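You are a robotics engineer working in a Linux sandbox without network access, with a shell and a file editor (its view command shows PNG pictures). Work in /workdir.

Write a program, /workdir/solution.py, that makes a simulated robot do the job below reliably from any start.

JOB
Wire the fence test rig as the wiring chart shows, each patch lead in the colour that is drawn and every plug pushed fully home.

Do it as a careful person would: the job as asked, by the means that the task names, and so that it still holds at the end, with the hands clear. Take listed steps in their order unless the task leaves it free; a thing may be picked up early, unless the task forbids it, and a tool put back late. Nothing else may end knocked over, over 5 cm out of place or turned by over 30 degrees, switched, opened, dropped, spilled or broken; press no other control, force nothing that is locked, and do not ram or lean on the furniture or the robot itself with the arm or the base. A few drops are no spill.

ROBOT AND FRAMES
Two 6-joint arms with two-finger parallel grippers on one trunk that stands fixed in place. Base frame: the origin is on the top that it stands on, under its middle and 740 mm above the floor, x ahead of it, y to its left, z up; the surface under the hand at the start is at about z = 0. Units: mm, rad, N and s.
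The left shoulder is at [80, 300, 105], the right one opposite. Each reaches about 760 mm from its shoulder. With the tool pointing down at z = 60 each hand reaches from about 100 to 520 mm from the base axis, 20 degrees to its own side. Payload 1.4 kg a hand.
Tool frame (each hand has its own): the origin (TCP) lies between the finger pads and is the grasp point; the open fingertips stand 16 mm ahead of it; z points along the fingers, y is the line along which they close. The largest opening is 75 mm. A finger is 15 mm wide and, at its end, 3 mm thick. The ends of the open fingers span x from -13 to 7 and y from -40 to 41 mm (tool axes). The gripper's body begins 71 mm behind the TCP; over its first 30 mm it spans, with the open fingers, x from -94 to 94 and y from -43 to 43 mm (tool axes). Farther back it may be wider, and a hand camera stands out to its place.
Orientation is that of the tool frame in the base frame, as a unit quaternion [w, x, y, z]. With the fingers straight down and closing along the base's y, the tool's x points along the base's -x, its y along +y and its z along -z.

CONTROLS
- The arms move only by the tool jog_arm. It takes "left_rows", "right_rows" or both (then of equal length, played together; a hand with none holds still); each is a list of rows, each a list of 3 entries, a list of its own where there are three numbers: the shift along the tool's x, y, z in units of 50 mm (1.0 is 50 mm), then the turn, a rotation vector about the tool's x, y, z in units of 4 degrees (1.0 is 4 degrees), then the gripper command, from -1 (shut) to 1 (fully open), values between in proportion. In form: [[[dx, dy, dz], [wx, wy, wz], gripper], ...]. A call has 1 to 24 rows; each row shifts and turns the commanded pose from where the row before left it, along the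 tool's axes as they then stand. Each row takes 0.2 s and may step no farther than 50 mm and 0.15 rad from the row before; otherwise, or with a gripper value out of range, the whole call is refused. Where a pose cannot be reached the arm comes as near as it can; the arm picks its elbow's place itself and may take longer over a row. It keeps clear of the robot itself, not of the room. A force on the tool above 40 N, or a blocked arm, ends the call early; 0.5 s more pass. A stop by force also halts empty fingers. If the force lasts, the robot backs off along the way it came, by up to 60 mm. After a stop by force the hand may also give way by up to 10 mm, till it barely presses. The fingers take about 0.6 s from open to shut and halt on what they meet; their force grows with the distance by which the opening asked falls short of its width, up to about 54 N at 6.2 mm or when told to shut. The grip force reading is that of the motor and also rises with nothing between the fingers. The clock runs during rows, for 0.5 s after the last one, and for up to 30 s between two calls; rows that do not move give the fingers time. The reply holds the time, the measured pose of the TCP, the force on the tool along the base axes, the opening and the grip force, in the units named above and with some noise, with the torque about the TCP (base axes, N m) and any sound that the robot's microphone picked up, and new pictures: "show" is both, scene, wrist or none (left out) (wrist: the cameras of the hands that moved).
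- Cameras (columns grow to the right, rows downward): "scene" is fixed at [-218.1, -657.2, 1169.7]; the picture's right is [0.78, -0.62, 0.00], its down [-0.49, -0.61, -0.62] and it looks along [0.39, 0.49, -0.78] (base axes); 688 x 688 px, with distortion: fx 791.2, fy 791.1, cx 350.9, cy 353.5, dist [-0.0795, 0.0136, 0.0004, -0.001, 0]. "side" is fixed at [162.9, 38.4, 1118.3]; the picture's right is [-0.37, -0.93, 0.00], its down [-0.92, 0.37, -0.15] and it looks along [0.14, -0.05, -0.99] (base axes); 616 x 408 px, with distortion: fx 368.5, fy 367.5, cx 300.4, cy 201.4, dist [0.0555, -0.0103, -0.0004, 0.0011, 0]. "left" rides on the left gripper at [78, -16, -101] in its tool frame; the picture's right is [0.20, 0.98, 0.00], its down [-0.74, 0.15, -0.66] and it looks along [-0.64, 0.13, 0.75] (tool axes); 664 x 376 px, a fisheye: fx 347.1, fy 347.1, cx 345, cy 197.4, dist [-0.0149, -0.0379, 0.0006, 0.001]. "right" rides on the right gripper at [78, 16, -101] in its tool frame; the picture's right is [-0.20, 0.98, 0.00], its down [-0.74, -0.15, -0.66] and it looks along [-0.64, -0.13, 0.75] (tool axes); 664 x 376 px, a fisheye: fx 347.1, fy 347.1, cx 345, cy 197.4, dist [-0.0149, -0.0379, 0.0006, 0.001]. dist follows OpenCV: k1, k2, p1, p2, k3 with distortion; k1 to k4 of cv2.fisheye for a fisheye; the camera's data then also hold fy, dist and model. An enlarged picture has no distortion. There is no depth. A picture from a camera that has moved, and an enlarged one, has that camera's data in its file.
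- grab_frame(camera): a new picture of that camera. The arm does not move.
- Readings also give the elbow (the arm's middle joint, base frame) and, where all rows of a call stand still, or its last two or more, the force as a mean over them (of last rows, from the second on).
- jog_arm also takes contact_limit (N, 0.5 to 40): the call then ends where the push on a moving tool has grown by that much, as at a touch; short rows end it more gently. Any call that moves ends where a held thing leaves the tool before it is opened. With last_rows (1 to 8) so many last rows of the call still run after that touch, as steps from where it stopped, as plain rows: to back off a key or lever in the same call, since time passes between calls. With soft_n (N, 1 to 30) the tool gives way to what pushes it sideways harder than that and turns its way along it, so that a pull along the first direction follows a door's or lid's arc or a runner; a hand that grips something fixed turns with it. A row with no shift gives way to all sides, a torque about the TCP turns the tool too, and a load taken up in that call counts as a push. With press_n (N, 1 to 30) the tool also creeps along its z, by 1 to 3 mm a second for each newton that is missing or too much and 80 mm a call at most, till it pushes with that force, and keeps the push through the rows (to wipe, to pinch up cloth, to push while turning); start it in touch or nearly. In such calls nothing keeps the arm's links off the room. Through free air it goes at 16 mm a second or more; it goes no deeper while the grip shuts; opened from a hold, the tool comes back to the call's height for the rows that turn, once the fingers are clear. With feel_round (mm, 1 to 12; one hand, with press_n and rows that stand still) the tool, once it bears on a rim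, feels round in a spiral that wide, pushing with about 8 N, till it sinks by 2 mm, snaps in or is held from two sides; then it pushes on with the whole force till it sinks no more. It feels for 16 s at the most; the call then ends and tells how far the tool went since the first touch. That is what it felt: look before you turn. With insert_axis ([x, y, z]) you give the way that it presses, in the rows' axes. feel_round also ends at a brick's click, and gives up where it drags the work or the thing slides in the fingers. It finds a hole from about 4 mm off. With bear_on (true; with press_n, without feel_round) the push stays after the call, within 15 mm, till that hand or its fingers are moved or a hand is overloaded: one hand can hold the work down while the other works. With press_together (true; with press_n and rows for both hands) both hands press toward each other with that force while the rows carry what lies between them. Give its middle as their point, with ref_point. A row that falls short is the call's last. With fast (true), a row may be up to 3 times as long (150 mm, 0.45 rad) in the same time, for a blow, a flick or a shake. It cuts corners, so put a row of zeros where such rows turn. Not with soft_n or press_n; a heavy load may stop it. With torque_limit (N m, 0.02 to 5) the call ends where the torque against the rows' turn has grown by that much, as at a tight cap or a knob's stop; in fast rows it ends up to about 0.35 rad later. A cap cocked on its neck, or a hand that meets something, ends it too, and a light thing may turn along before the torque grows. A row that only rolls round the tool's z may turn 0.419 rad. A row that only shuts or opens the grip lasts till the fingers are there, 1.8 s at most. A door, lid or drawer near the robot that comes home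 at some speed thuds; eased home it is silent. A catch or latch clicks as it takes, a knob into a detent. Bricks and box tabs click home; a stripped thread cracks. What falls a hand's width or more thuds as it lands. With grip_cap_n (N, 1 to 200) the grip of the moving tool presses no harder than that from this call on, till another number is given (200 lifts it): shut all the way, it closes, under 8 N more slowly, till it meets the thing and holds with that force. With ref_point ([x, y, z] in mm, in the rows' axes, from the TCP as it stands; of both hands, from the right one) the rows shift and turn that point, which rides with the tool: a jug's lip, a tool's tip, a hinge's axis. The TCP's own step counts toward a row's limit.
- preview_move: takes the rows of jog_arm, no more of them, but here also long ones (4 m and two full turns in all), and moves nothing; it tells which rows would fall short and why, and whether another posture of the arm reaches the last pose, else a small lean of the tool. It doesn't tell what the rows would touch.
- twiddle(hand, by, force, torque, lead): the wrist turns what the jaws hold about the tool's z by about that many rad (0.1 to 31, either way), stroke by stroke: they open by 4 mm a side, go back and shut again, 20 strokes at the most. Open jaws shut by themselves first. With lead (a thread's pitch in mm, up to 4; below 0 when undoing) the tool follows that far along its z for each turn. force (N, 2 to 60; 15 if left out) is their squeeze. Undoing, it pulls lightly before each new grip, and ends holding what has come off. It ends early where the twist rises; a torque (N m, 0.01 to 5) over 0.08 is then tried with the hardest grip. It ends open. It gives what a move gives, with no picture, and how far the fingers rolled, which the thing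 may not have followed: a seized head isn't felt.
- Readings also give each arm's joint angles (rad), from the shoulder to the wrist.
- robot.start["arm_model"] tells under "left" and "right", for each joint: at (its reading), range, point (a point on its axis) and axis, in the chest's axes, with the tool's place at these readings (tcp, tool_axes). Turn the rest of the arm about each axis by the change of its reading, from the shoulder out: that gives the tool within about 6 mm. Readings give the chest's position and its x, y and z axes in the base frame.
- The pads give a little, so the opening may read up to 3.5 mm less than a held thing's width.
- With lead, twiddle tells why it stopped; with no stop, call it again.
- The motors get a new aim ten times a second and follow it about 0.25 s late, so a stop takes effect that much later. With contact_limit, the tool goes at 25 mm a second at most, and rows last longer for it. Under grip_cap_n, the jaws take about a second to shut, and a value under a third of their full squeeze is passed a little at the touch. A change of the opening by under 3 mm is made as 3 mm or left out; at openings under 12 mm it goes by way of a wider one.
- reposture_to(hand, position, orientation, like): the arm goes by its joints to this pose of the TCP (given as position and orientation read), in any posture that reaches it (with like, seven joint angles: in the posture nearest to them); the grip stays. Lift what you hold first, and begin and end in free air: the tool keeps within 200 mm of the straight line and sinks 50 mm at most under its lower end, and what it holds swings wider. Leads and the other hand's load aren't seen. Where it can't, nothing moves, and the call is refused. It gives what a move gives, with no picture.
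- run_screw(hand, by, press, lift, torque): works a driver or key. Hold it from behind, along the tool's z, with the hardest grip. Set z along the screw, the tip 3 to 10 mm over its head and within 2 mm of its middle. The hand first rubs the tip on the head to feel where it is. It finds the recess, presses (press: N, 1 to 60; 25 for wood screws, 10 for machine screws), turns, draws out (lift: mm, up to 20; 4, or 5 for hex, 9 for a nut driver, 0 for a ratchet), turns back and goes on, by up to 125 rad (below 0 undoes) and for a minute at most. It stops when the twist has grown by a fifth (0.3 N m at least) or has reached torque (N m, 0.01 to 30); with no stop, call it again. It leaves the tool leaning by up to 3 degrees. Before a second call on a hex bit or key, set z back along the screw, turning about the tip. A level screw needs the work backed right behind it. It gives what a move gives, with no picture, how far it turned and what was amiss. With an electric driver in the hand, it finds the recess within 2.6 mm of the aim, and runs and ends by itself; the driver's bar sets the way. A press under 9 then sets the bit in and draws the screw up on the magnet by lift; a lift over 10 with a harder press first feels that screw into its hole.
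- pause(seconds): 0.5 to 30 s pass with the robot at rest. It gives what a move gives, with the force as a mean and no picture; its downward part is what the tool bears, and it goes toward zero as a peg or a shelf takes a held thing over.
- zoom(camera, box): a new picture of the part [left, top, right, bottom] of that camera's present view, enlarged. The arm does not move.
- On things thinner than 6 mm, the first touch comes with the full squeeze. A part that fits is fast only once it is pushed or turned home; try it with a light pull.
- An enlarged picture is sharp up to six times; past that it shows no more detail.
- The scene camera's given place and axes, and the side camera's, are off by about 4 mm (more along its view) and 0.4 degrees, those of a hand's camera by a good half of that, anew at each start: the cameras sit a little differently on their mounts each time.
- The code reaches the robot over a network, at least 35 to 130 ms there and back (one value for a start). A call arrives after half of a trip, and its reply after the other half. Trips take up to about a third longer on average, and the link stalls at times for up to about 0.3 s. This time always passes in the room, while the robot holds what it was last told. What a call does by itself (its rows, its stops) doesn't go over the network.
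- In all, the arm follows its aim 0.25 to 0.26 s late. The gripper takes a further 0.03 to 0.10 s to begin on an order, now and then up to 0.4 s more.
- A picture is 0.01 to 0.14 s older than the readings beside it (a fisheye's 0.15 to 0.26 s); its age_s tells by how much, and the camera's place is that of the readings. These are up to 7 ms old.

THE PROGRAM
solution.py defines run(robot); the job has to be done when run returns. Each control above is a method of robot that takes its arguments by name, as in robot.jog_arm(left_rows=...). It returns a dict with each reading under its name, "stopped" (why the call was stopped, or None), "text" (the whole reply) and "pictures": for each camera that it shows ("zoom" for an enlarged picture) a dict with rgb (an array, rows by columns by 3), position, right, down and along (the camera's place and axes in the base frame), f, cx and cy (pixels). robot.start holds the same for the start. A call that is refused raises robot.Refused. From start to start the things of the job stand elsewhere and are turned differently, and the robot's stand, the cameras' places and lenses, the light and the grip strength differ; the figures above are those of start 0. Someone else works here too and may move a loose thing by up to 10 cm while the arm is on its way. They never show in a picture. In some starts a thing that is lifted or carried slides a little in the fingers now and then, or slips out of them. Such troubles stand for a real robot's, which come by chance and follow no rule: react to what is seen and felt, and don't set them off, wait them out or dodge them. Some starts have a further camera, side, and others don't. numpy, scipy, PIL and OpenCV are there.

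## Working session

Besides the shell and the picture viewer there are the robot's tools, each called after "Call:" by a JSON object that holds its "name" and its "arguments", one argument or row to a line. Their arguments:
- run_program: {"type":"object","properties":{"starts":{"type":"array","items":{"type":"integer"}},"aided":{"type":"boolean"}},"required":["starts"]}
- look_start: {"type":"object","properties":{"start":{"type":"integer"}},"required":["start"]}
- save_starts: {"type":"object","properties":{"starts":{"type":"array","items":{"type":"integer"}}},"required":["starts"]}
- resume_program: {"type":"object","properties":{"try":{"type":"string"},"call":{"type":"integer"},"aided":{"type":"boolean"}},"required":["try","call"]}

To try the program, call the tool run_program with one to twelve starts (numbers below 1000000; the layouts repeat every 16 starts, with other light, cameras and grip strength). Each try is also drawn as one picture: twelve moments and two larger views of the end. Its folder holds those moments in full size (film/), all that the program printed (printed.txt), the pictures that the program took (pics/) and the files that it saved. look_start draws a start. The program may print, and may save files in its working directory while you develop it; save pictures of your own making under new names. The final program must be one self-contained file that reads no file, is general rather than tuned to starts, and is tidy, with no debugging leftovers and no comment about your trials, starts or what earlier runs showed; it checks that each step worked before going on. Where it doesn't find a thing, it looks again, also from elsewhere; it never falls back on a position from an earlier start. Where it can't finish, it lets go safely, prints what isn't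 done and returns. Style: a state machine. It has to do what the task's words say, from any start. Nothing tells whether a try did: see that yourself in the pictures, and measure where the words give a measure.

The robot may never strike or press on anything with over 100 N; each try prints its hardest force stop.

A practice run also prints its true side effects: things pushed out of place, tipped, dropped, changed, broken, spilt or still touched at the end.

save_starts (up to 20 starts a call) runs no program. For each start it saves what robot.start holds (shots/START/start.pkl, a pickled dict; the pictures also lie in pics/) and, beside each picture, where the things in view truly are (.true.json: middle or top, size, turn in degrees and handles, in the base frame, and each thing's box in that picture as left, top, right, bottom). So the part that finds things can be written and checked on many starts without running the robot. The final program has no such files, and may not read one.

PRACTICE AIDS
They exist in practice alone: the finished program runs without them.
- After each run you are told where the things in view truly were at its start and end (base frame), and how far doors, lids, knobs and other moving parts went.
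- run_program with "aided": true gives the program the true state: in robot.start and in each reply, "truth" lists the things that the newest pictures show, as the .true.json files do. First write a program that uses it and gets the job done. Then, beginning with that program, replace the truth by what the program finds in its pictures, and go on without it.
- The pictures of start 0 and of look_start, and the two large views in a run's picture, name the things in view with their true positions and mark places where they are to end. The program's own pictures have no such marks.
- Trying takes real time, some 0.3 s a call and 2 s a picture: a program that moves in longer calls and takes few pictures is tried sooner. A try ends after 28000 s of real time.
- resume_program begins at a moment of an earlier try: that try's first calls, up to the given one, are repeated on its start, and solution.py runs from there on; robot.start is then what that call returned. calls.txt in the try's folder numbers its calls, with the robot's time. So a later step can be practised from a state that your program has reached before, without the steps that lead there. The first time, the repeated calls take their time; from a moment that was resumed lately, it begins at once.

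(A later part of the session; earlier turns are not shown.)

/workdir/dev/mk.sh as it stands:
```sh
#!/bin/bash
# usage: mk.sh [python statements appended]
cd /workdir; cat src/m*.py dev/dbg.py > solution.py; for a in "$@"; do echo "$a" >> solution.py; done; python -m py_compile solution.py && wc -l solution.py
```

```bash
cd /workdir; cat src/m7_job.py; cat dev/t.py
```

```text
# ---------------------------------------------------------------- the job, as a state machine

class State(enum.Enum):
    CALIBRATE = enum.auto()
    SURVEY = enum.auto()
    CHOOSE = enum.auto()
    INSPECT = enum.auto()
    GRASP = enum.auto()
    AIM = enum.auto()
    SEEK = enum.auto()
    PRESS = enum.auto()
    RELEASE = enum.auto()
    LAY_DOWN = enum.auto()
    RECOVER = enum.auto()
    FINISH = enum.auto()
    DONE = enum.auto()


class Job:
    """One method for each state; each returns the next state."""
    SEARCH_POSES = [  # of the left hand (x, y, z, heading, tilt), mirrored for the right
        (240, 130, 140, -0.3, 0.5), (260, 60, 120, -0.1, 0.45), (220, 220, 170, -0.6, 0.5), (200, 120, 170, 0., 0.6),
        (280, 100, 150, 0.3, 0.4), (280, 100, 150, -0.7, 0.4)]
    CALIBRATION_POSES = [  # of the left hand (distance from the rig, y, z, heading, tilt, roll)
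        (190, 40, 90, -0.5, 0.7, -0.43), (110, 40, 90, 0., 0., 0.), (110, 170, 90, -0.5, 0.35, 0.43),
        (270, 170, 160, 0., 0.7, -0.43), (110, 170, 90, 0.5, 0.7, -0.43), (110, 170, 90, 0.5, 0.7, 0.43),
        (110, 300, 90, -0.5, 0.7, -0.43), (90, 250, 70, 0., 0.7, 0.)]
    ENOUGH = 0.55  # a view's worth at which the bench is seen well

    def __init__(self, robot):
        self.cell = Cell(robot)
        self.calibration = self.cell.calibration
        self.bench = self.planner = self.rig = self.move = self.arm = self.hole = self.line = None
        self.posts, self.leads = [], []
        self.moves = self.searches = self.recoveries = self.attempts = 0

    def run(self, state=State.CALIBRATE):
        while state is not State.DONE:
            try:
                state = getattr(self, state.name.lower())()
            except (Blocked, self.cell.robot.Refused) as trouble:
                print('%s: %s' % (state.name.lower(), trouble))
                self.recoveries += 1
                state = State.DONE if state is State.FINISH else State.RECOVER

    # -------- getting to know the rig

    def calibrate(self):
        if not all(self.find_rig(arm) and self.calibrate_arm(arm) for arm in self.cell.arms.values()):
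            print('The rig was not found.')
            return State.FINISH
        for view in list(self.calibration.sightings):
            self.calibration.note(view, measure_sockets(view, self.calibration.rig, 3.))
        self.calibration.solve()
        self.rig, self.bench = self.calibration.rig, Bench(self.calibration, self.cell.filled)
        self.planner = Planner(self.cell, self.bench)
        for hand, depth, y, heading in itertools.product(HANDS, range(70, 360, 70), range(-60, 570, 90), (-0.9, 0., 0.9)):
            position = np.array([self.rig.origin[0] - depth, y * self.cell.arms[hand].side, 160.])
            q = self.cell.reach(hand, position, tool_axes(heading, 0.1), 0., 25.)
            if q is not None:
                self.posts.append((hand, q, position, self.bench.worth(self.cell.imagine(hand, q, 0.), Bench.COARSE)))
        return State.SURVEY

    def find_rig(self, arm):
        """Looks about until this arm's camera has seen the charge controller twice."""
        count = 0
        for x, y, z, heading, tilt in self.SEARCH_POSES:
            q = self.cell.reach(arm.hand, np.array([x, y * arm.side, z]), tool_axes(heading * arm.side, tilt),
                                WIDE_OPEN, 20.)
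            if q is not None and count < 2:
                self.cell.travel(arm, q)
                view = self.cell.look(arm)
                self.calibration.note(view, find_controller(view))
                count += view in self.calibration.sightings
        if count:
            if self.calibration.rig is None:
                self.calibration.guess_rig()
            self.calibration.solve(1.5)
        return count > 0

    def calibrate_arm(self, arm):
        """Measures the sockets from many sides, and the fingertips in the same pictures."""
        calibration = self.calibration
        views = [view for view in calibration.sightings if view.hand == arm.hand]
        for view in views:
            calibration.note(view, measure_sockets(view, calibration.rig, 8.))
        calibration.solve(0.3)
        for distance, y, z, heading, tilt, roll in self.CALIBRATION_POSES:
            rot = tool_axes(heading * arm.side, 0.) @ turn([-roll * arm.side, 0., 0.]) @ turn([0., -tilt, 0.])
            face = calibration.rig.socket('BAT -')[0]
            choices = [self.cell.reach(arm.hand, np.array([face - distance - back, y * arm.side, z + back / 2]), rot,
                                       WIDE_OPEN, 30.) for back in (0., 25., 50.)]
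            for q in [q for q in choices if q is not None][:1]:
                self.cell.travel(arm, q)
                views.append(self.cell.look(arm))
                calibration.note(views[-1], measure_sockets(views[-1], calibration.rig, 10.))
                calibration.solve(0.3)
        tips = [find_fingertip([calibration.place(view) for view in views], side) for side in (-1, 1)]
        calibration.fingertips += [(arm.hand,) + tip for tip in tips if tip is not None]
        return calibration.solve(0.3) < 0.02 and sum(view in calibration.sightings for view in views) >= 4

    # -------- finding the leads

    def survey(self):
        """Takes pictures from above until the parts of the bench that may have changed are seen."""
        grid, posts = Bench.grid(Bench.COARSE), list(self.posts)
        wanted = np.where(self.rig.to_rig(grid)[..., 0] > -250, 1., 0.5)
        variety = np.random.default_rng(self.moves + self.searches).uniform(1 - 0.25 * min(self.searches, 2), 1, len(posts))
        posts = list(zip(posts, variety))
        while posts:
            quality = cv2.resize(self.bench.quality, grid.shape[1::-1], interpolation=cv2.INTER_AREA)
            gains = [(wanted * np.maximum(np.minimum(post[3], self.ENOUGH) - quality, 0) * (1 - quality / 0.6)).sum()
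                     for post, _ in posts]
            if max(gains) < 9.:
                break
            ways = [np.linalg.norm(self.cell.arms[post[0]].pose[0] - post[2]) + 250 * self.cell.arms[post[0]].parked
                    for post, _ in posts]
            (hand, q, _, _), _ = posts.pop(int(np.argmax(
                [gain * luck / (1 + way / 900) for gain, way, (_, luck) in zip(gains, ways, posts)])))
            self.cell.travel(self.cell.arms[hand], q, 0.)
            self.bench.add(self.cell.look(self.cell.arms[hand]))
        return State.CHOOSE

    def choose(self):
        if len(self.cell.filled) == len(SOCKETS) or self.moves >= 60:
            return State.FINISH
        found = [lead for colour in COLOURS for lead in find_leads(self.bench, colour, self.leads)]
        anchored = {end for lead in found for end in lead.ends}
        lost = [lead for lead in self.leads if len(lead.loose) == 1 and lead.ends[1 - lead.loose[0]] not in anchored]
        complete = sum(len(lead.loose) for lead in found) + len(self.cell.filled) == len(SOCKETS)
        self.move = self.planner.choose(found) if complete or self.searches else None
        if self.move is None:
            self.searches += 1
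            self.bench.forget()
            return State.SURVEY if self.searches <= 3 else State.FINISH
        self.leads, self.arm = found + lost, self.cell.arms[self.move.hand]
        self.moves, self.searches, self.attempts = self.moves + 1, 0, 0
        return State.INSPECT

    def disturbed(self):
        """Forgets the stretch of the bench that the present move may have changed."""
        move = self.move
        points = [end_point(self.rig, end) for end in move.lead.ends] + [self.arm.pose[0]]
        points += [] if move.lead.path is None else [np.r_[point, 0.] for point in move.lead.path]
        along = self.rig.along(np.array(points))
        self.bench.forget(along.min() - 50, along.max() + 50)

    def setback(self, what):
        print('%s %s plug' % (what, self.move.plug.colour))
        self.planner.setbacks.append(self.move.plug.position)
        self.disturbed()
        return State.SURVEY

    # -------- picking a plug up

    def inspect(self):
        """Hovers over the plug and measures how it lies."""
        move, arm = self.move, self.arm
        position, rot = grasp_pose(move.plug, move.tilt, move.backward)
        self.cell.travel(arm, self.cell.reach(arm.hand, position + HOVER * UP, rot, PICK_OPENING, 0.), PICK_OPENING)
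        arm.settle(position + HOVER * UP, rot)
        view = self.cell.look(arm, move.plug.around((-28, 0, 30), (-19, 19)))
        plug = fit_plug(view, move.plug, (3.5, 3., 2., 0.2, 0.06, 0.09))
        if plug.score < 0.55 or not shows_colour(view, plug):
            return self.setback('Could not make out a')
        plug.position[2] = max(REST_HEIGHT, plug.position[2] - 1.2)
        move.lead.ends[move.end] = plug
        return State.GRASP

    def grasp(self):
        move, arm = self.move, self.arm
        position, rot = grasp_pose(move.plug, move.tilt, move.backward, 0.8 + 3.7 * (self.planner.troubles(move.plug) % 2))
        arm.slide(position + 19 * UP, rot, 2)
        arm.slide(position, rot, 4, 2)
        lying = move.plug.into(*arm.pose)
        arm.grip(0.)
        if not self.holding():
            arm.grip(PICK_OPENING - 4)
            arm.slide(position + HOVER * UP, rot, 3)
            return self.setback('Got no clean hold of a')
        pin = unit(lying.axes[:, 0] * [1, 0, 1])
        arm.held = Plug(lying.colour, lying.position * [1, 0, 1], np.array([pin, [0, 1, 0], np.cross(pin, [0, 1, 0])]).T)
        return State.AIM if move.spot is None else State.LAY_DOWN

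    def holding(self):
        return 12.2 < self.arm.width < 15.2

    # -------- plugging it in

    def tip(self):
        """The held pin's tip from the hole, in the rig's axes."""
        return (self.arm.held.out_of(*self.arm.pose).at(PIN_END) - self.hole) @ self.rig.axes

    def joints_at(self, offset):
        return self.arm.joints_for(*plugging_pose(self.arm.held, self.rig, self.hole, offset))

    def aim(self):
        """Holds the pin before the socket and measures both in one picture."""
        arm, name = self.arm, self.move.socket
        self.attempts += 1
        self.hole = self.rig.socket(name) if self.attempts == 1 else self.hole
        pose = plugging_pose(arm.held, self.rig, self.hole, (-10., 0., 0.))
        goal = self.cell.reach(arm.hand, *pose, 14., 3.)
        if self.attempts > 6 or goal is None or self.cell.reach(
                arm.hand, *plugging_pose(arm.held, self.rig, self.hole, (SEATED, 0., 0.)), 14., 1.) is None:
            return State.LAY_DOWN
        if self.attempts == 1:
            self.cell.travel(arm, goal)
        else:
            arm.slide(*pose, 3, 0)
        arm.settle(*pose)
        if not self.holding():
            return State.RECOVER
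        names = sorted(SOCKETS, key=lambda other: (abs(SOCKETS[other][0] - SOCKETS[name][0]), other in self.cell.filled))[:2]
        guess = arm.held.out_of(*arm.pose)
        view = self.cell.look(arm, np.vstack([centre + box_corners((0,), (-15, 15), (-15, 15)) for centre in (
            guess.at(-BODY_HALF), self.rig.socket(names[0]), self.rig.socket(names[1]))]))
        plug = fit_plug(view, guess, (3., 0.6, 3., 0.2, 0.12, 0.015))
        if plug.score < 0.5:
            return State.AIM
        arm.held, self.hole = plug.into(view.tcp, view.tool), self.rig.socket(name) + socket_shift(view, self.rig, names, plug)
        turned = np.linalg.norm(turn_vector(plugging_pose(arm.held, self.rig, self.hole, 0 * UP)[1] @ pose[1].T))
        return State.SEEK if np.linalg.norm(self.tip()[1:]) < 5. and turned < 0.06 else State.AIM

    def seek(self):
        """Wipes the pin lightly over the socket in a spiral, and feels whether it has sunk in."""
        wide = 3.2 + 0.4 * self.attempts
        self.arm.glide([self.joints_at((depth, 0., 0.)) for depth in (-8., -6., -4., -4.)])
        offsets = [(-2., 0., 0.), (0., 0., 0.), (1., 0., 0.)] + [
            (1., radius * math.cos(0.9 * k), radius * math.sin(0.9 * k)) for k, radius in enumerate(np.linspace(0.6, wide, 21))]
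        self.arm.glide([self.joints_at(offset) for offset in offsets], [0., 0., 1.] + [2.] * 21)
        self.cell.heard, self.line = '', self.tip()[1:]
        if self.push(9.) and self.tip()[0] > 5.:
            return State.PRESS
        return self.draw_back()

    def push(self, force, depth=10., rows=2):
        """Pushes the pin straight on. Returns whether the arm ran to its end."""
        arm = self.arm
        q, start = self.joints_at(np.r_[depth, self.line]), arm.chain.solve(*arm.aim, arm.joints)[0]
        goal = q + arm.bias + arm.push_offset(q, force)
        return arm.send([start + (goal - start) * min(1., (k + 1) / rows) for k in range(rows + 2)])

    def draw_back(self):
        self.push(0., -10., 5)
        return State.AIM if self.holding() else State.RECOVER

    def press(self):
        """Pushes harder and harder until the plug snaps home."""
        for force in (15., 19., 23., 27., 31.):
            if 'snap' in self.cell.heard or not self.push(force):
                break
        self.push(0., SEATED, 5)
        if 'snap' in self.cell.heard or self.tip()[0] > SEATED - 2.5:
            return State.RELEASE
        return self.draw_back()

    def release(self):
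        """Lets go, and checks in a picture that the plug sits flush."""
        arm, move = self.arm, self.move
        guess, (position, rot) = arm.held.out_of(*arm.pose), arm.pose
        arm.grip(24.)
        view = self.cell.look(arm, guess.at(-BODY_HALF) + box_corners((0, 27), (-16, 16), (-16, 16)))
        plug = fit_plug(view, guess, (3., 1.5, 1.5, 0.2, 0.04, 0.04))
        arm.held = None
        arm.slide(position + 30 * UP - 5 * self.rig.axes[:, 0], rot, 3, 0)
        self.cell.filled.append(move.socket)
        self.disturbed()
        move.lead.ends[move.end] = move.socket
        return State.SURVEY

    # -------- putting things down

    def lay_down(self):
        """Lays the held plug on the move's spot, or on a clear one nearby."""
        arm, move = self.arm, self.move
        spots = [spot.position for spot in self.planner.spots(self.rig.along(arm.pose[0]))]
        for spot in spots if move.spot is None else [move.spot] + spots:
            position, rot = holding_pose(arm.held, spot + 1.5 * UP, self.rig.heading)
            position[2] = max(position[2], 1. - (rot @ FINGERTIP)[2])
            over = self.cell.reach(arm.hand, position + 20 * UP, rot, PICK_OPENING, 4.)
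            if over is not None and self.cell.reach(arm.hand, position, rot, PICK_OPENING, 4.) is not None:
                self.cell.travel(arm, over)
                arm.slide(position, rot, 4)
                break
        laid, arm.held = arm.held.out_of(*arm.pose), None
        arm.grip(PICK_OPENING)
        position, rot = arm.pose
        arm.slide(position + HOVER * UP, rot, 3, 0)
        self.disturbed()
        move.lead.ends[move.end] = laid
        return State.SURVEY

    def recover(self):
        """After a drop or a stop: lets go safely and looks at the whole bench anew."""
        if self.bench is None or self.recoveries > 12:
            return State.FINISH
        self.bench.forget()
        if self.arm is not None and self.arm.held is not None:
            if self.holding():
                self.move.spot = None
                return State.LAY_DOWN
            print('Lost hold of a %s plug' % self.arm.held.colour)
            self.arm.held = None
            self.arm.grip(PICK_OPENING)
        return State.SURVEY

    def finish(self):
        for arm in self.cell.arms.values():
            if not arm.parked:
                self.cell.park(arm)
        undone = ['%s to %s (%s)' % wire for wire in CHART if not set(wire[:2]) <= set(self.cell.filled)]
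        print('Not wired: ' + '; '.join(undone) if undone else 'The rig is wired as the chart shows.')
        return State.DONE


def run(robot):
    Job(robot).run()
import sys,pickle,glob,time
import numpy as np
np.set_printoptions(precision=2, suppress=True, linewidth=190)
for f in sorted(glob.glob('/workdir/src/m*.py')): exec(compile(open(f).read(),f,'exec'))
def load_views(run, st=None):
    L=pickle.load(open(run+'/log.pkl','rb'))
    if st is None: st=L[0][1]
    cal=Calibration(st); V=[]; last=st
    for t,r in L:
        if t=='start': continue
        if 'left_position' in r: last=r
        for k,c in (r.get('pictures') or {}).items():
            if c['position'][2]>500: continue
            h=min(HANDS,key=lambda h:abs(np.linalg.norm(np.array(c['position'])-last[h+'_position'])-129)+0.01*np.linalg.norm(np.array(c['position'])-last[h+'_position']-orientation(last,h)@cal.mounts[h][0])*100)
            v=View(c,h,{k:read_joints(last,k,cal.chains[k]) for k in HANDS},last[h+'_gripper_width']); v.tag=t; v.truth=r.get('truth'); V.append(cal.place(v))
    return st,cal,V
def bgr(v): return np.clip(v.rgb[...,::-1],0,255).astype(np.uint8).copy()
def sheet(ims,n,path='/workdir/v/a.png'):
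    ims=list(ims)
    while len(ims)%n: ims.append(ims[0]*0)
    cv2.imwrite(path,np.vstack([np.hstack(ims[i:i+n]) for i in range(0,len(ims),n)]))

def calib(cal,V):
    for v in V: cal.note(v,find_controller(v))
    cal.guess_rig(); cal.solve(1.5)
    for reach in (10,5,2):
        cal.sightings={}
        for v in V: cal.note(cal.place(v),measure_sockets(v,cal.rig,reach))
        m=cal.solve()
    for v in V: cal.place(v)
    return m
def showcal(cal):
    for h in HANDS:
        a=cal.values[cal._part(h)]; print('  ',h,np.degrees(a[:6]),np.degrees(a[6:9]),a[9:12],np.degrees(a[12:15]),a[15:])
    print('  rig',cal.rig.origin,np.degrees(cal.rig.heading))
def top_image(b,plugs=(),leads=()):
    im=np.clip(b.rgb[...,::-1]*150,0,255).astype(np.uint8).copy(); im[b.quality==0]=(60,0,60)
    P=lambda p: tuple(int(round(x)) for x in Bench.cell(np.asarray(p)[:2]))
    for l in leads:
        for p in l: cv2.circle(im,P(p),1,(255,255,255),-1)
    for p in plugs:
        cv2.arrowedLine(im,P(p.position),P(p.position+30*level(p.heading)),(255,255,0),1); cv2.putText(im,'%.2f'%p.score,P(p.position+[38,12,0]),0,0.35,(255,255,255),1)
    return im
def draw_fit(v,p,im=None,col=(0,255,255),edges=False):
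    im=bgr(v) if im is None else im
    if edges:
        e,_=picture_edges(v,v.focal[0]/np.linalg.norm(p.position-v.origin)); e=e.astype(int); im[e[:,1],e[:,0]]=(255,128,0)
    pl,_,_=plug_edges((v.origin-p.position)@p.axes)
    for x in v.pixels(p.position+pl@p.axes.T):
        if np.isfinite(x).all(): cv2.circle(im,(int(x[0]*16),int(x[1]*16)),36,col,-1,cv2.LINE_AA,4)
    x=v.pixels(p.at(PIN_END))
    if np.isfinite(x).all(): cv2.drawMarker(im,(int(x[0]),int(x[1])),(0,255,0),cv2.MARKER_CROSS,14,1)
    cv2.putText(im,'%.2f'%p.score,(5,22),0,0.8,(0,255,255),2)
    return im
```

```bash
cd /workdir; dev/mk.sh "STOP_AFTER=2"
```

```text
1743 solution.py
```

Call:
{"name": "run_program", "arguments": {
  "starts": [0,3,7,11]
}}

```text
start 0: the program ran to its end; ended at 626 s after 315 calls; force stops 0; side effects: none; picture: runs/015_start0/film.png
truly, at the start (base frame, mm): red patch lead middle [206.0, 272.0, 3.0]; red plug middle [314.0, 252.0, 7.0], turned -114.0 degrees; red plug middle [294.0, 207.0, 7.0], turned -114.0 degrees; black patch lead middle [282.0, 417.0, 3.0]; black plug middle [393.0, 415.0, 7.0], turned -104.0 degrees; black plug middle [380.0, 366.0, 7.0], turned -104.0 degrees; red patch lead middle [230.0, -12.0, 5.0]; red plug middle [322.0, 47.0, 7.0], turned -68.0 degrees; red plug middle [339.0, 4.0, 7.0], turned -73.0 degrees; black patch lead middle [270.0, 125.0, 3.0]; black plug middle [370.0, 172.0, 7.0], turned -78.0 degrees; black plug middle [381.0, 124.0, 7.0], turned -78.0 degrees; red patch lead middle [252.0, -293.0, 6.0]; red plug middle [349.0, -243.0, 7.0], turned -74.0 degrees; red plug middle [362.0, -284.0, 8.0], turned -77.0 degrees; black patch lead middle [247.0, -49.0, 3.0]
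truly, at the end (base frame, mm): red patch lead middle [248.0, 305.0, 3.0]; red plug middle [371.0, 311.0, 8.0], turned -98.0 degrees; red plug middle [304.0, 195.0, 8.0], turned -144.0 degrees; black patch lead middle [282.0, 417.0, 3.0]; black plug middle [393.0, 415.0, 7.0], turned -104.0 degrees; black plug middle [380.0, 366.0, 7.0], turned -104.0 degrees; red patch lead middle [230.0, -12.0, 5.0]; red plug middle [322.0, 47.0, 7.0], turned -68.0 degrees; red plug middle [339.0, 4.0, 7.0], turned -73.0 degrees; black patch lead middle [270.0, 125.0, 3.0]; black plug middle [370.0, 172.0, 7.0], turned -78.0 degrees; black plug middle [381.0, 124.0, 7.0], turned -78.0 degrees; red patch lead middle [252.0, -293.0, 6.0]; red plug middle [349.0, -243.0, 7.0], turned -74.0 degrees; red plug middle [362.0, -284.0, 8.0], turned -77.0 degrees; black patch lead middle [247.0, -49.0, 3.0]
[315] Not wired: SOLAR + to PV + (red); SOLAR - to PV - (black); BATTERY + to BAT + (red); BATTERY - to BAT - (black); OUT + to ENERGISER + (red); OUT - to ENERGISER - (black); ENERGISER EARTH to METER EARTH (green); ENERGISER FENCE to METER FENCE (yellow)

start 3: the program ran to its end; ended at 668 s after 320 calls; force stops 0; side effects: none; picture: runs/015_start3/film.png
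truly, at the start (base frame, mm): red patch lead middle [259.0, 262.0, 3.0]; red plug middle [361.0, 303.0, 7.0], turned -81.0 degrees; red plug middle [369.0, 254.0, 7.0], turned -84.0 degrees; black patch lead middle [384.0, 388.0, 3.0]; black plug middle [456.0, 471.0, 7.0], turned -54.0 degrees; black plug middle [485.0, 430.0, 7.0], turned -54.0 degrees; red patch lead middle [321.0, 67.0, 4.0]; red plug middle [429.0, 86.0, 7.0], turned -90.0 degrees; red plug middle [429.0, 36.0, 7.0], turned -90.0 degrees; black patch lead middle [267.0, 187.0, 3.0]; black plug middle [376.0, 204.0, 7.0], turned -97.0 degrees; black plug middle [371.0, 154.0, 7.0], turned -94.0 degrees; red patch lead middle [179.0, -144.0, 3.0]; red plug middle [289.0, -132.0, 7.0], turned -97.0 degrees; red plug middle [283.0, -182.0, 7.0], turned -97.0 degrees; black patch lead middle [227.0, 63.0, 3.0]
truly, at the end (base frame, mm): red patch lead middle [259.0, 262.0, 3.0]; red plug middle [361.0, 303.0, 7.0], turned -81.0 degrees; red plug middle [369.0, 254.0, 7.0], turned -84.0 degrees; black patch lead middle [384.0, 388.0, 3.0]; black plug middle [456.0, 471.0, 7.0], turned -54.0 degrees; black plug middle [485.0, 430.0, 7.0], turned -54.0 degrees; red patch lead middle [321.0, 67.0, 4.0]; red plug middle [429.0, 86.0, 7.0], turned -90.0 degrees; red plug middle [429.0, 36.0, 7.0], turned -90.0 degrees; black patch lead middle [267.0, 187.0, 3.0]; black plug middle [376.0, 204.0, 7.0], turned -97.0 degrees; black plug middle [371.0, 154.0, 7.0], turned -94.0 degrees; red patch lead middle [179.0, -144.0, 3.0]; red plug middle [289.0, -132.0, 7.0], turned -97.0 degrees; red plug middle [283.0, -182.0, 8.0], turned -97.0 degrees; black patch lead middle [227.0, 63.0, 3.0]
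[261] lay_down: no clear way for the right arm
[320] Not wired: SOLAR + to PV + (red); SOLAR - to PV - (black); BATTERY + to BAT + (red); BATTERY - to BAT - (black); OUT + to ENERGISER + (red); OUT - to ENERGISER - (black); ENERGISER EARTH to METER EARTH (green); ENERGISER FENCE to METER FENCE (yellow)

start 7: the program ran to its end; ended at 557 s after 251 calls; force stops 0; side effects: none; picture: runs/015_start7/film.png
truly, at the start (base frame, mm): red patch lead middle [190.0, 301.0, 4.0]; red plug middle [286.0, 351.0, 7.0], turned -76.0 degrees; red plug middle [302.0, 306.0, 8.0], turned -78.0 degrees; black patch lead middle [294.0, 377.0, 3.0]; black plug middle [383.0, 356.0, 7.0], turned -90.0 degrees; black plug middle [383.0, 306.0, 7.0], turned -90.0 degrees; red patch lead middle [254.0, 128.0, 3.0]; red plug middle [364.0, 141.0, 7.0], turned -96.0 degrees; red plug middle [358.0, 92.0, 7.0], turned -96.0 degrees; black patch lead middle [184.0, 270.0, 4.0]; black plug middle [310.0, 249.0, 7.0], turned -108.0 degrees; black plug middle [245.0, 193.0, 8.0], turned -117.0 degrees; red patch lead middle [211.0, -146.0, 4.0]; red plug middle [319.0, -162.0, 8.0], turned -109.0 degrees; red plug middle [302.0, -210.0, 7.0], turned -114.0 degrees; black patch lead middle [265.0, 39.0, 3.0]
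truly, at the end (base frame, mm): red patch lead middle [190.0, 301.0, 4.0]; red plug middle [286.0, 351.0, 7.0], turned -76.0 degrees; red plug middle [302.0, 306.0, 8.0], turned -78.0 degrees; black patch lead middle [294.0, 377.0, 3.0]; black plug middle [383.0, 356.0, 7.0], turned -90.0 degrees; black plug middle [383.0, 306.0, 7.0], turned -90.0 degrees; red patch lead middle [254.0, 128.0, 3.0]; red plug middle [364.0, 141.0, 7.0], turned -96.0 degrees; red plug middle [358.0, 92.0, 7.0], turned -96.0 degrees; black patch lead middle [184.0, 270.0, 4.0]; black plug middle [310.0, 249.0, 7.0], turned -108.0 degrees; black plug middle [245.0, 193.0, 8.0], turned -117.0 degrees; red patch lead middle [211.0, -146.0, 4.0]; red plug middle [319.0, -162.0, 8.0], turned -109.0 degrees; red plug middle [302.0, -210.0, 7.0], turned -114.0 degrees; black patch lead middle [308.0, -22.0, 18.0]
[83] survey: no clear way for the left arm
[151] survey: no clear way for the right arm
[184] survey: no clear way for the left arm
[251] Not wired: SOLAR + to PV + (red); SOLAR - to PV - (black); BATTERY + to BAT + (red); BATTERY - to BAT - (black); OUT + to ENERGISER + (red); ENERGISER EARTH to METER EARTH (green); ENERGISER FENCE to METER FENCE (yellow)

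start 11: the program ran to its end; ended at 25 s after 14 calls; force stops 0; side effects: none; picture: runs/015_start11/film.png
truly, at the start (base frame, mm): red patch lead middle [249.0, 120.0, 6.0]; red plug middle [357.0, 144.0, 7.0], turned -87.0 degrees; red plug middle [354.0, 118.0, 7.0], turned -76.0 degrees; black patch lead middle [253.0, 185.0, 3.0]; black plug middle [342.0, 250.0, 7.0], turned -67.0 degrees; black plug middle [361.0, 204.0, 7.0], turned -68.0 degrees; red patch lead middle [301.0, -88.0, 3.0]; red plug middle [408.0, -60.0, 7.0], turned -89.0 degrees; red plug middle [409.0, -110.0, 7.0], turned -89.0 degrees; black patch lead middle [233.0, 52.0, 4.0]; black plug middle [341.0, 54.0, 7.0], turned -104.0 degrees; black plug middle [335.0, 4.0, 8.0], turned -101.0 degrees; red patch lead middle [308.0, -372.0, 3.0]; red plug middle [418.0, -367.0, 7.0], turned -99.0 degrees; red plug middle [409.0, -415.0, 7.0], turned -100.0 degrees; black patch lead middle [276.0, -163.0, 3.0]
truly, at the end (base frame, mm): red patch lead middle [249.0, 120.0, 6.0]; red plug middle [357.0, 144.0, 7.0], turned -87.0 degrees; red plug middle [354.0, 118.0, 7.0], turned -76.0 degrees; black patch lead middle [253.0, 185.0, 3.0]; black plug middle [342.0, 250.0, 7.0], turned -67.0 degrees; black plug middle [361.0, 204.0, 7.0], turned -68.0 degrees; red patch lead middle [301.0, -88.0, 3.0]; red plug middle [408.0, -60.0, 7.0], turned -89.0 degrees; red plug middle [409.0, -110.0, 7.0], turned -89.0 degrees; black patch lead middle [233.0, 52.0, 4.0]; black plug middle [341.0, 54.0, 7.0], turned -104.0 degrees; black plug middle [335.0, 4.0, 8.0], turned -101.0 degrees; red patch lead middle [308.0, -372.0, 3.0]; red plug middle [418.0, -367.0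, 7.0], turned -99.0 degrees; red plug middle [409.0, -415.0, 7.0], turned -100.0 degrees; black patch lead middle [276.0, -163.0, 3.0]
[13] The rig was not found.
[14] Not wired: SOLAR + to PV + (red); SOLAR - to PV - (black); BATTERY + to BAT + (red); BATTERY - to BAT - (black); OUT + to ENERGISER + (red); OUT - to ENERGISER - (black); ENERGISER EARTH to METER EARTH (green); ENERGISER FENCE to METER FENCE (yellow)
```

```bash
cd /workdir; ls runs/015_start0 | head -50; cat runs/015_start0/notes.txt | cut -c1-250
```

```text
calls.txt
film
film.png
fit_0113.jpg
fit_0120.jpg
fit_0131.jpg
fit_0141.jpg
fit_0149.jpg
fit_0160.jpg
fit_0171.jpg
fit_0223.jpg
fit_0230.jpg
fit_0240.jpg
fit_0251.jpg
fit_0262.jpg
fit_0272.jpg
fit_0283.jpg
log.pkl
notes.txt
pics
printed.txt
solution.py
top_0108.jpg
top_0219.jpg
top_end.jpg
[54]    left [ 0.2 -0.2 -0.5 -0.7 -0.2 -0.4] [0.4 0.1 0.2] [-3.1  0.8  2.7] [ 0.3 -0.2  0. ] [-2.9]
[54]    right [-1.4  0.3 -0.4  0.3 -2.6 -0.4] [ 0.3 -0.   0.3] [-4.4  1.7  3.1] [-0.1 -0.  -0.2] [-3.1]
[54] calibrate -> SURVEY t=98 cpu=15.4 calls=54 [430.3 310.3  -0.4] tips 4 posts 101 sightings [12, 6, 6, 7, 5, 8, 4, 4, 5, 5, 12, 8, 7, 5, 6, 11, 4, 6, 6, 7]
[108] survey -> CHOOSE t=223 cpu=21.2 calls=54 
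[108] choose -> INSPECT t=223 cpu=3.2 calls=0 MOVE 1: left red end 0 u=59 hd=-25 -> SOLAR + 
[112]   settle err [-1.3 -0.3 -2.2] bias [-4.3 -0.4  0.1 -1.8 -1.8 -2.5] fric [ 4.9  7.1  8.4 10.4  7.1  5.3]
[113]   fit 0.93 red [316.3 252.1   9.1] moved [-3.4 -1.   2.2] [-3.6 -0.   0.4] in hand [  8.9  -0.  -32.3]
[113] inspect -> GRASP t=238 cpu=1.0 calls=5 
[114]   slide err [1.9 0.9 1.7] [-0.1 -0.3  0.4] tipz 22.6
[115]   slide err [ 0.2 -0.2  1. ] [ 0.3 -0.2 -0.2] tipz 2.9
[116]   grip 0.0 13.5 54.1
[116] grasp -> AIM t=242 cpu=0.0 calls=3 
[119]   settle err [-0.9  1.1 -0.3] bias [-2.4  2.  -2.  -2.4 -2.1  1.2] fric [ 5.1  7.5  9.5 11.2  6.3  6.1]
[120]   fit 0.89 red [391.7 312.3  35.7] moved [0.8 0.6 1. ] [-6.9  1.   0.1] in hand [11.5  0.6 -9.9]
[120]   ring [-0.  -0.8  0. ]
[120] aim -> SEEK t=250 cpu=1.3 calls=4 tip [-10.1   2.6   0.1]
[123]   push 9.0 [11.6  1.7  0.6] [-12.02, -0.38, -0.58]
[123] seek -> PRESS t=258 cpu=0.1 calls=3 tip [11.6  1.7  0.6]
[124]   push 15.0 [13.2  1.6  1.5] [-15.63, -0.6, -2.38]
[125] STOP stopped in row 4 (left hand): the arm was blocked; the commanded pose is now the measured one []
[125]   push 19.0 [ 7.8  1.  -1.1] [-17.62, 0.17, -3.95]
[126]   push 0.0 [ 9.4  1.5 -1.2] [-6.49, -0.07, 2.95]
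[127]   push 0.0 [0.1 2.  3.2] [2.14, 0.11, -0.62]
[127] press -> AIM t=265 cpu=0.0 calls=4 
[128]   slide err [ 8.6 -0.3  3.6] [ 0.2 -2.2 -0. ] tipz 32.7
[130]   settle err [ 6.4 -0.5 -0.2] bias [-4.8 -6.9 -7.8 42.7 -2.3 -0.2] fric [ 5.4  5.5  9.8 10.5  6.2  4.7]
[131]   fit 0.81 red [398.9 309.3  35.1] moved [ 0.5 -0.  -0.1] [-0.2 -0.2 -0.1] in hand [12.   0.6 -9.9]
[131]   ring [-0.  -0.6  0.1]
[131] aim -> SEEK t=270 cpu=0.4 calls=4 tip [-2.9 -0.7  0.9]
[134]   push 9.0 [11.1  2.   0.3] [-10.39, -1.07, -2.22]
[134] seek -> PRESS t=279 cpu=0.1 calls=3 tip [11.1  2.   0.3]
[135] STOP stopped in row 4 (left hand): the arm was blocked; the commanded pose is now the measured one []
[135]   push 15.0 [ 9.2  0.8 -1.2] [-13.05, -0.23, -3.81]
[136]   push 0.0 [ 8.9  1.6 -1.2] [-2.69, 0.06, -1.03]
[137]   push 0.0 [-8.8  2.   1.9] [2.15, -0.13, -0.17]
[137] press -> AIM t=284 cpu=0.0 calls=3 
[138]   slide err [-3.2 -0.  -0.9] [-0.   0.3 -0.1] tipz 28.1
[140]   settle err [-4.3  0.2 -1.3] bias [ -2.6  -0.1 -13.   29.6  -2.9  -2.4] fric [4.9 5.9 9.7 9.1 6.8 4.7]
[141]   fit 0.85 red [387.8 310.3  33.5] moved [ 0.5  0.1 -0.1] [ 0.4 -0.1  0.4] in hand [ 12.5   0.7 -10. ]
[141]   ring [-0.  -0.6  0.1]
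[141] aim -> SEEK t=289 cpu=0.4 calls=4 tip [-14.    0.6  -1.9]
[144]   push 9.0 [4.4 0.  3.1] [-17.54, 0.28, 2.72]
[145]   push 0.0 [-7.7  1.   3.5] [1.58, -0.33, -0.61]
[145] seek -> AIM t=300 cpu=0.1 calls=4 tip [-7.7  1.   3.5]
[146]   slide err [ 0.7 -0.3  1.4] [ 0.1  0.  -0.1] tipz 30.5
[148]   settle err [-0.5 -0.5  0.7] bias [-3.2 -0.1 -9.7 23.2 -4.  -2.1] fric [2.7 6.8 9.3 7.4 4.2 3.4]
[149]   fit 0.83 red [390.6 309.4  35.9] moved [-0.6 -0.   0.1] [ 0.5  0.  -0. ] in hand [11.8  0.7 -9.9]
[149]   ring [-0.  -0.9  0.2]
[149] aim -> SEEK t=305 cpu=0.4 calls=4 tip [-11.2  -0.2   0.5]
[152]   push 9.0 [11.4  1.6  0.4] [-10.62, -0.37, -1.95]
[152] seek -> PRESS t=313 cpu=0.1 calls=3 tip [11.4  1.6  0.4]
[153]   push 15.0 [13.6  0.9  1.6] [-15.32, 0.24, -4.14]
[154] STOP stopped in row 4 (left hand): the arm was blocked; the commanded pose is now the measured one []
[154]   push 19.0 [ 8.1  1.1 -1.3] [-16.84, 0.57, -4.81]
[155]   push 0.0 [ 9.3  2.  -1.6] [-5.76, -0.26, 1.42]
[156]   push 0.0 [-3.4  2.   2. ] [2.67, -0.35, 0.08]
[156] press -> AIM t=320 cpu=0.0 calls=4 
[157]   slide err [ 2.1  0.3 -0.4] [-0.1 -0.6 -0.2] tipz 28.8
[159]   settle err [2.6 0.6 0.4] bias [ 0.7 -6.1 -7.7 36.7  1.4  1.8] fric [3.3 7.3 9.9 6.6 5.7 3.4]
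[160]   fit 0.87 red [394.7 309.9  36.1] moved [ 0.2 -0.3  0.4] [-0.8 -1.7 -1. ] in hand [12.   0.4 -9.5]
[160]   ring [-0.  -0.7  0.2]
[160] aim -> SEEK t=325 cpu=0.4 calls=4 tip [-7.1 -0.4  2.1]
[163]   push 9.0 [12.2  0.1  1.5] [-11.97, 0.11, -2.51]
[163] seek -> PRESS t=334 cpu=0.1 calls=3 tip [12.2  0.1  1.5]
[164]   push 15.0 [14.1  0.1  3. ] [-13.97, 0.18, -5.38]
[165] STOP stopped in row 4 (left hand): the arm was blocked; the commanded pose is now the measured one []
[165]   push 19.0 [7.4 0.6 0.1] [-16.19, -0.74, -5.65]
[166]   push 0.0 [ 9.4  0.5 -0.2] [-5.56, 0.16, 1.64]
[167]   push 0.0 [-4.2  1.8  1.7] [2.73, -0.15, -0.52]
[167] press -> AIM t=341 cpu=0.1 calls=4 
[168]   slide err [-0.1 -0.1 -2.1] [-0.1  0.2  0.2] tipz 26.8
[170]   settle err [ 0.8 -0.1  0.1] bias [ 1.9 -8.7 -7.8 42.   4.4  2.7] fric [ 4.   8.9 10.8  6.9  7.8  4.1]
[171]   fit 0.91 red [392.4 309.6  35.3] moved [-0.1 -0.  -0. ] [ 0.5  0.1 -0.4] in hand [11.9  0.4 -9.5]
[171]   ring [-0.  -0.5 -0.1]
[171] aim -> SEEK t=346 cpu=0.4 calls=4 tip [-9.3 -0.8  0.5]
[174]   push 9.0 [11.9  0.1  2. ] [-9.68, -0.04, -2.81]
[174] seek -> PRESS t=354 cpu=0.1 calls=3 tip [11.9  0.1  2. ]
[175] STOP stopped in row 4 (left hand): the arm was blocked; the commanded pose is now the measured one []
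[175]   push 15.0 [ 8.3 -0.1  0.4] [-13.06, 0.5, -6.35]
[176]   push 0.0 [8.4 0.4 0.2] [-3.78, 0.06, 0.03]
[177]   push 0.0 [-7.7  0.7  2.9] [2.48, -0.43, -0.24]
[177] press -> AIM t=360 cpu=0.0 calls=3 
[177] aim -> LAY_DOWN t=360 cpu=0.0 calls=0 tip [-7.7  0.7  2.9]
[179]   slide err [3.1 0.2 0.8] [-0.2 -0.4  0.1] tipz 2.9
[180]   grip 27.0 26.5 0.1
[181]   slide err [-1.7 -1.1  0.6] [ 0.1 -0.5 -0.2] tipz 30.4
[181] lay_down -> SURVEY t=367 cpu=0.9 calls=4 
[219] survey -> CHOOSE t=442 cpu=13.9 calls=38 
[219] choose -> INSPECT t=442 cpu=1.8 calls=0 MOVE 2: left red end 0 u=1 hd=0 -> SOLAR + 
[222]   settle err [-2.1 -0.2 -1.4] bias [ -6.9   0.5 -17.2  42.6  -6.9  -5. ] fric [ 4.   8.7 11.2  7.4  5.3  4.4]
[223]   fit 0.92 red [316.6 310.3   9.3] moved [-2.2  0.4  2.4] [ 0.3 -0.1  0. ] in hand [ 10.9   0.3 -33. ]
[223] inspect -> GRASP t=451 cpu=0.5 calls=4 
[224]   slide err [-0.3  0.1 -1.3] [0.1 0.2 0. ] tipz 19.7
[225]   slide err [-0.5  0.8  1. ] [-0.   0.3  0.1] tipz 3.0
[226]   grip 0.0 13.2 53.4
[226] grasp -> AIM t=456 cpu=0.0 calls=3 
[229]   settle err [-0.7 -0.1  1.1] bias [ -2.8   2.6 -12.8  30.1   1.1  -2.4] fric [ 3.5  8.8 10.6  7.6  5.2  4.4]
[230]   fit 0.88 red [390.3 310.5  37.5] moved [-0.8  0.1  1.4] [ 0.7  0.8 -0.2] in hand [10.7  0.1 -9.4]
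[230]   ring [-0.  -0.6  0.1]
[230] aim -> SEEK t=463 cpu=1.0 calls=4 tip [-11.5   0.3   1.9]
[233]   push 9.0 [10.6  0.2  2.1] [-12.77, -0.02, -1.5]
[233] seek -> PRESS t=471 cpu=0.1 calls=3 tip [10.6  0.2  2.1]
[234] STOP stopped in row 4 (left hand): the arm was blocked; the commanded pose is now the measured one []
[234]   push 15.0 [6.9 0.5 0.5] [-13.79, -0.13, -2.67]
[235]   push 0.0 [7.7 1.6 0.2] [-7.72, -0.94, 3.73]
[236]   push 0.0 [-4.6  1.3  2.3] [1.9, -0.81, -0.38]
[236] press -> AIM t=477 cpu=0.0 calls=3 
[237]   slide err [ 0.9  0.4 -0.4] [ 0.3 -0.   0.1] tipz 28.2
[239]   settle err [ 1.7  0.5 -0.8] bias [-2.2 -4.5 -7.8 33.2 -0.8 -0.6] fric [ 4.1  8.4 12.6 11.   6.8  4.5]
[240]   fit 0.83 red [393.8 310.5  34.2] moved [ 0.3 -0.  -0. ] [-0.6 -0.1  0. ] in hand [11.   0.1 -9.4]
[240]   ring [-0.  -0.3  0.1]
[240] aim -> SEEK t=482 cpu=0.4 calls=4 tip [-8.   0.2 -0.8]
[243]   push 9.0 [11.1 -0.5  1.9] [-11.65, 0.42, -0.86]
[243] seek -> PRESS t=490 cpu=0.1 calls=3 tip [11.1 -0.5  1.9]
[244]   push 15.0 [12.8 -0.5  3.3] [-14.86, 0.03, -3.04]
[245] STOP stopped in row 4 (left hand): the arm was blocked; the commanded pose is now the measured one []
[245]   push 19.0 [ 5.5 -0.4  0.5] [-15.87, 0.17, -4.73]
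[246]   push 0.0 [8.  0.3 0.2] [-7.15, -0.27, 2.65]
[247]   push 0.0 [-3.5  0.   4.1] [1.98, -0.01, -0.03]
[247] press -> AIM t=498 cpu=0.0 calls=4 
[248]   slide err [-0.7 -0.5 -1.8] [-0.2  0.  -0.1] tipz 26.8
[250]   settle err [2.1 0.1 0.3] bias [ -2.9 -11.5  -4.4  43.6  -1.2  -0.2] fric [ 3.2 10.2 12.6  9.8  5.   5.9]
[251]   fit 0.78 red [393.8 310.4  35.6] moved [-0.2  0.   0.1] [-0.4 -0.1 -0.1] in hand [10.9  0.1 -9.3]
[251]   ring [-0.  -0.6  0.2]
[251] aim -> SEEK t=502 cpu=0.4 calls=4 tip [-8.   0.4  0.6]
[254]   push 9.0 [10.3  1.7  1.8] [-11.01, -0.65, -1.83]
[254] seek -> PRESS t=511 cpu=0.1 calls=3 tip [10.3  1.7  1.8]
[255]   push 15.0 [12.3 -0.1  3.2] [-14.06, 0.03, -4.46]
[256] STOP stopped in row 4 (left hand): the arm was blocked; the commanded pose is now the measured one []
[256]   push 19.0 [ 5.5 -0.1  0.5] [-16.0, 0.4, -4.33]
[257]   push 0.0 [7.2 0.3 0.2] [-5.01, 0.11, 1.12]
[258]   push 0.0 [-6.3  1.3  3.6] [2.63, -0.27, 0.1]
[258] press -> AIM t=518 cpu=0.0 calls=4 
[259]   slide err [-3.6 -0.  -1.8] [-0.2  0.3  0.1] tipz 26.8
[261]   settle err [-0.6  0.2 -0.6] bias [-0.5 -8.4 -7.6 43.4  1.   1.4] fric [ 3.8  7.3 10.3  8.2  7.5  6.6]
[262]   fit 0.88 red [392.9 310.3  34.1] moved [ 1.7  0.3 -0.6] [ 1.1 -0.4 -0.3] in hand [12.6  0.4 -9.9]
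[262]   ring [-0.  -0.8 -0.1]
[262] aim -> SEEK t=523 cpu=0.4 calls=4 tip [-8.9  0.4 -0.7]
[265]   push 9.0 [11.7  0.6  2. ] [-9.34, 0.17, -3.53]
[265] seek -> PRESS t=532 cpu=0.1 calls=3 tip [11.7  0.6  2. ]
[266] STOP stopped in row 4 (left hand): the arm was blocked; the commanded pose is now the measured one []
[266]   push 15.0 [8.2 0.4 0.4] [-13.6, 0.11, -4.74]
[267]   push 0.0 [8.3 0.7 0.3] [-3.9, 0.39, 1.46]
[268]   push 0.0 [-8.6  0.8  1.8] [2.19, -0.42, -0.45]
[268] press -> AIM t=538 cpu=0.0 calls=3 
[269]   slide err [-1.2 -0.8  0.4] [ 0.1 -0.   0.3] tipz 29.3
[271]   settle err [-2.  -0.2 -0.7] bias [ -3.5  -4.1 -10.5  36.2  -3.8  -0.9] fric [3.  5.9 8.9 7.  4.6 3.4]
[272]   fit 0.85 red [389.6 309.6  34.2] moved [-0.1  0.   0.1] [-0.3 -0.   0.1] in hand [12.5  0.4 -9.9]
[272]   ring [-0.  -0.8  0.1]
[272] aim -> SEEK t=542 cpu=0.4 calls=4 tip [-12.2   0.1  -1. ]
[275]   push 9.0 [12.1  0.4  2.1] [-10.82, 0.04, -2.12]
[275] seek -> PRESS t=551 cpu=0.1 calls=3 tip [12.1  0.4  2.1]
[276]   push 15.0 [14.   0.3  3.2] [-14.67, 0.09, -4.57]
[277] STOP stopped in row 4 (left hand): the arm was blocked; the commanded pose is now the measured one []
[277]   push 19.0 [7.6 0.5 0.3] [-17.94, 0.04, -4.73]
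[278]   push 0.0 [9.  0.6 0.1] [-5.8, 0.05, 2.08]
[279]   push 0.0 [-3.7  1.4  3.4] [2.55, -0.28, 0.18]
[279] press -> AIM t=558 cpu=0.0 calls=4 
[280]   slide err [ 1.3  0.1 -0. ] [-0.2 -0.1 -0.2] tipz 29.1
[282]   settle err [ 2.  -0.2 -0.5] bias [ -1.3 -11.2  -8.2  46.8   2.5   1.1] fric [1.6 6.4 9.9 6.6 3.2 2.4]
[283]   fit 0.84 red [393.7 309.5  34.7] moved [-0.1  0.   0. ] [ 0.3  0.1 -0.2] in hand [12.3  0.4 -9.9]
[283]   ring [-0.  -0.7 -0.1]
[283] aim -> SEEK t=563 cpu=0.4 calls=4 tip [-8.1 -0.4 -0.2]
[286]   push 9.0 [11.4  0.   2.1] [-10.09, -0.14, -4.71]
[286] seek -> PRESS t=572 cpu=0.1 calls=3 tip [11.4  0.   2.1]
[287] STOP stopped in row 4 (left hand): the arm was blocked; the commanded pose is now the measured one []
[287]   push 15.0 [7.7 0.5 0.4] [-11.89, 0.45, -5.44]
[288]   push 0.0 [7.7 1.1 0.3] [-2.81, 0.08, -0.21]
[289]   push 0.0 [-8.1  1.2  3.7] [2.1, -0.45, -0.27]
[289] press -> AIM t=577 cpu=0.0 calls=3 
[289] aim -> LAY_DOWN t=577 cpu=0.0 calls=0 tip [-8.1  1.2  3.7]
[291]   slide err [-1.7 -1.  -0. ] [-0.1  0.6  0.1] tipz 2.3
[292]   grip 27.0 27.5 0.1
[293]   slide err [-0.5 -0.   1.8] [0. 0. 0.] tipz 31.0
[293] lay_down -> SURVEY t=584 cpu=0.6 calls=4 
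[315] PRINT Not wired: SOLAR + to PV + (red); SOLAR - to PV - (black); BATTERY + to BAT + (red); BATTERY - to BAT - (black); OUT + to ENERGISER + (red); OUT - to ENERGISER - (black); ENERGISER EARTH to METER EARTH (green); ENERGISER FENCE to METER FE
[315] finish -> DONE t=626 cpu=0.1 calls=1 
[315] real 935 s
```

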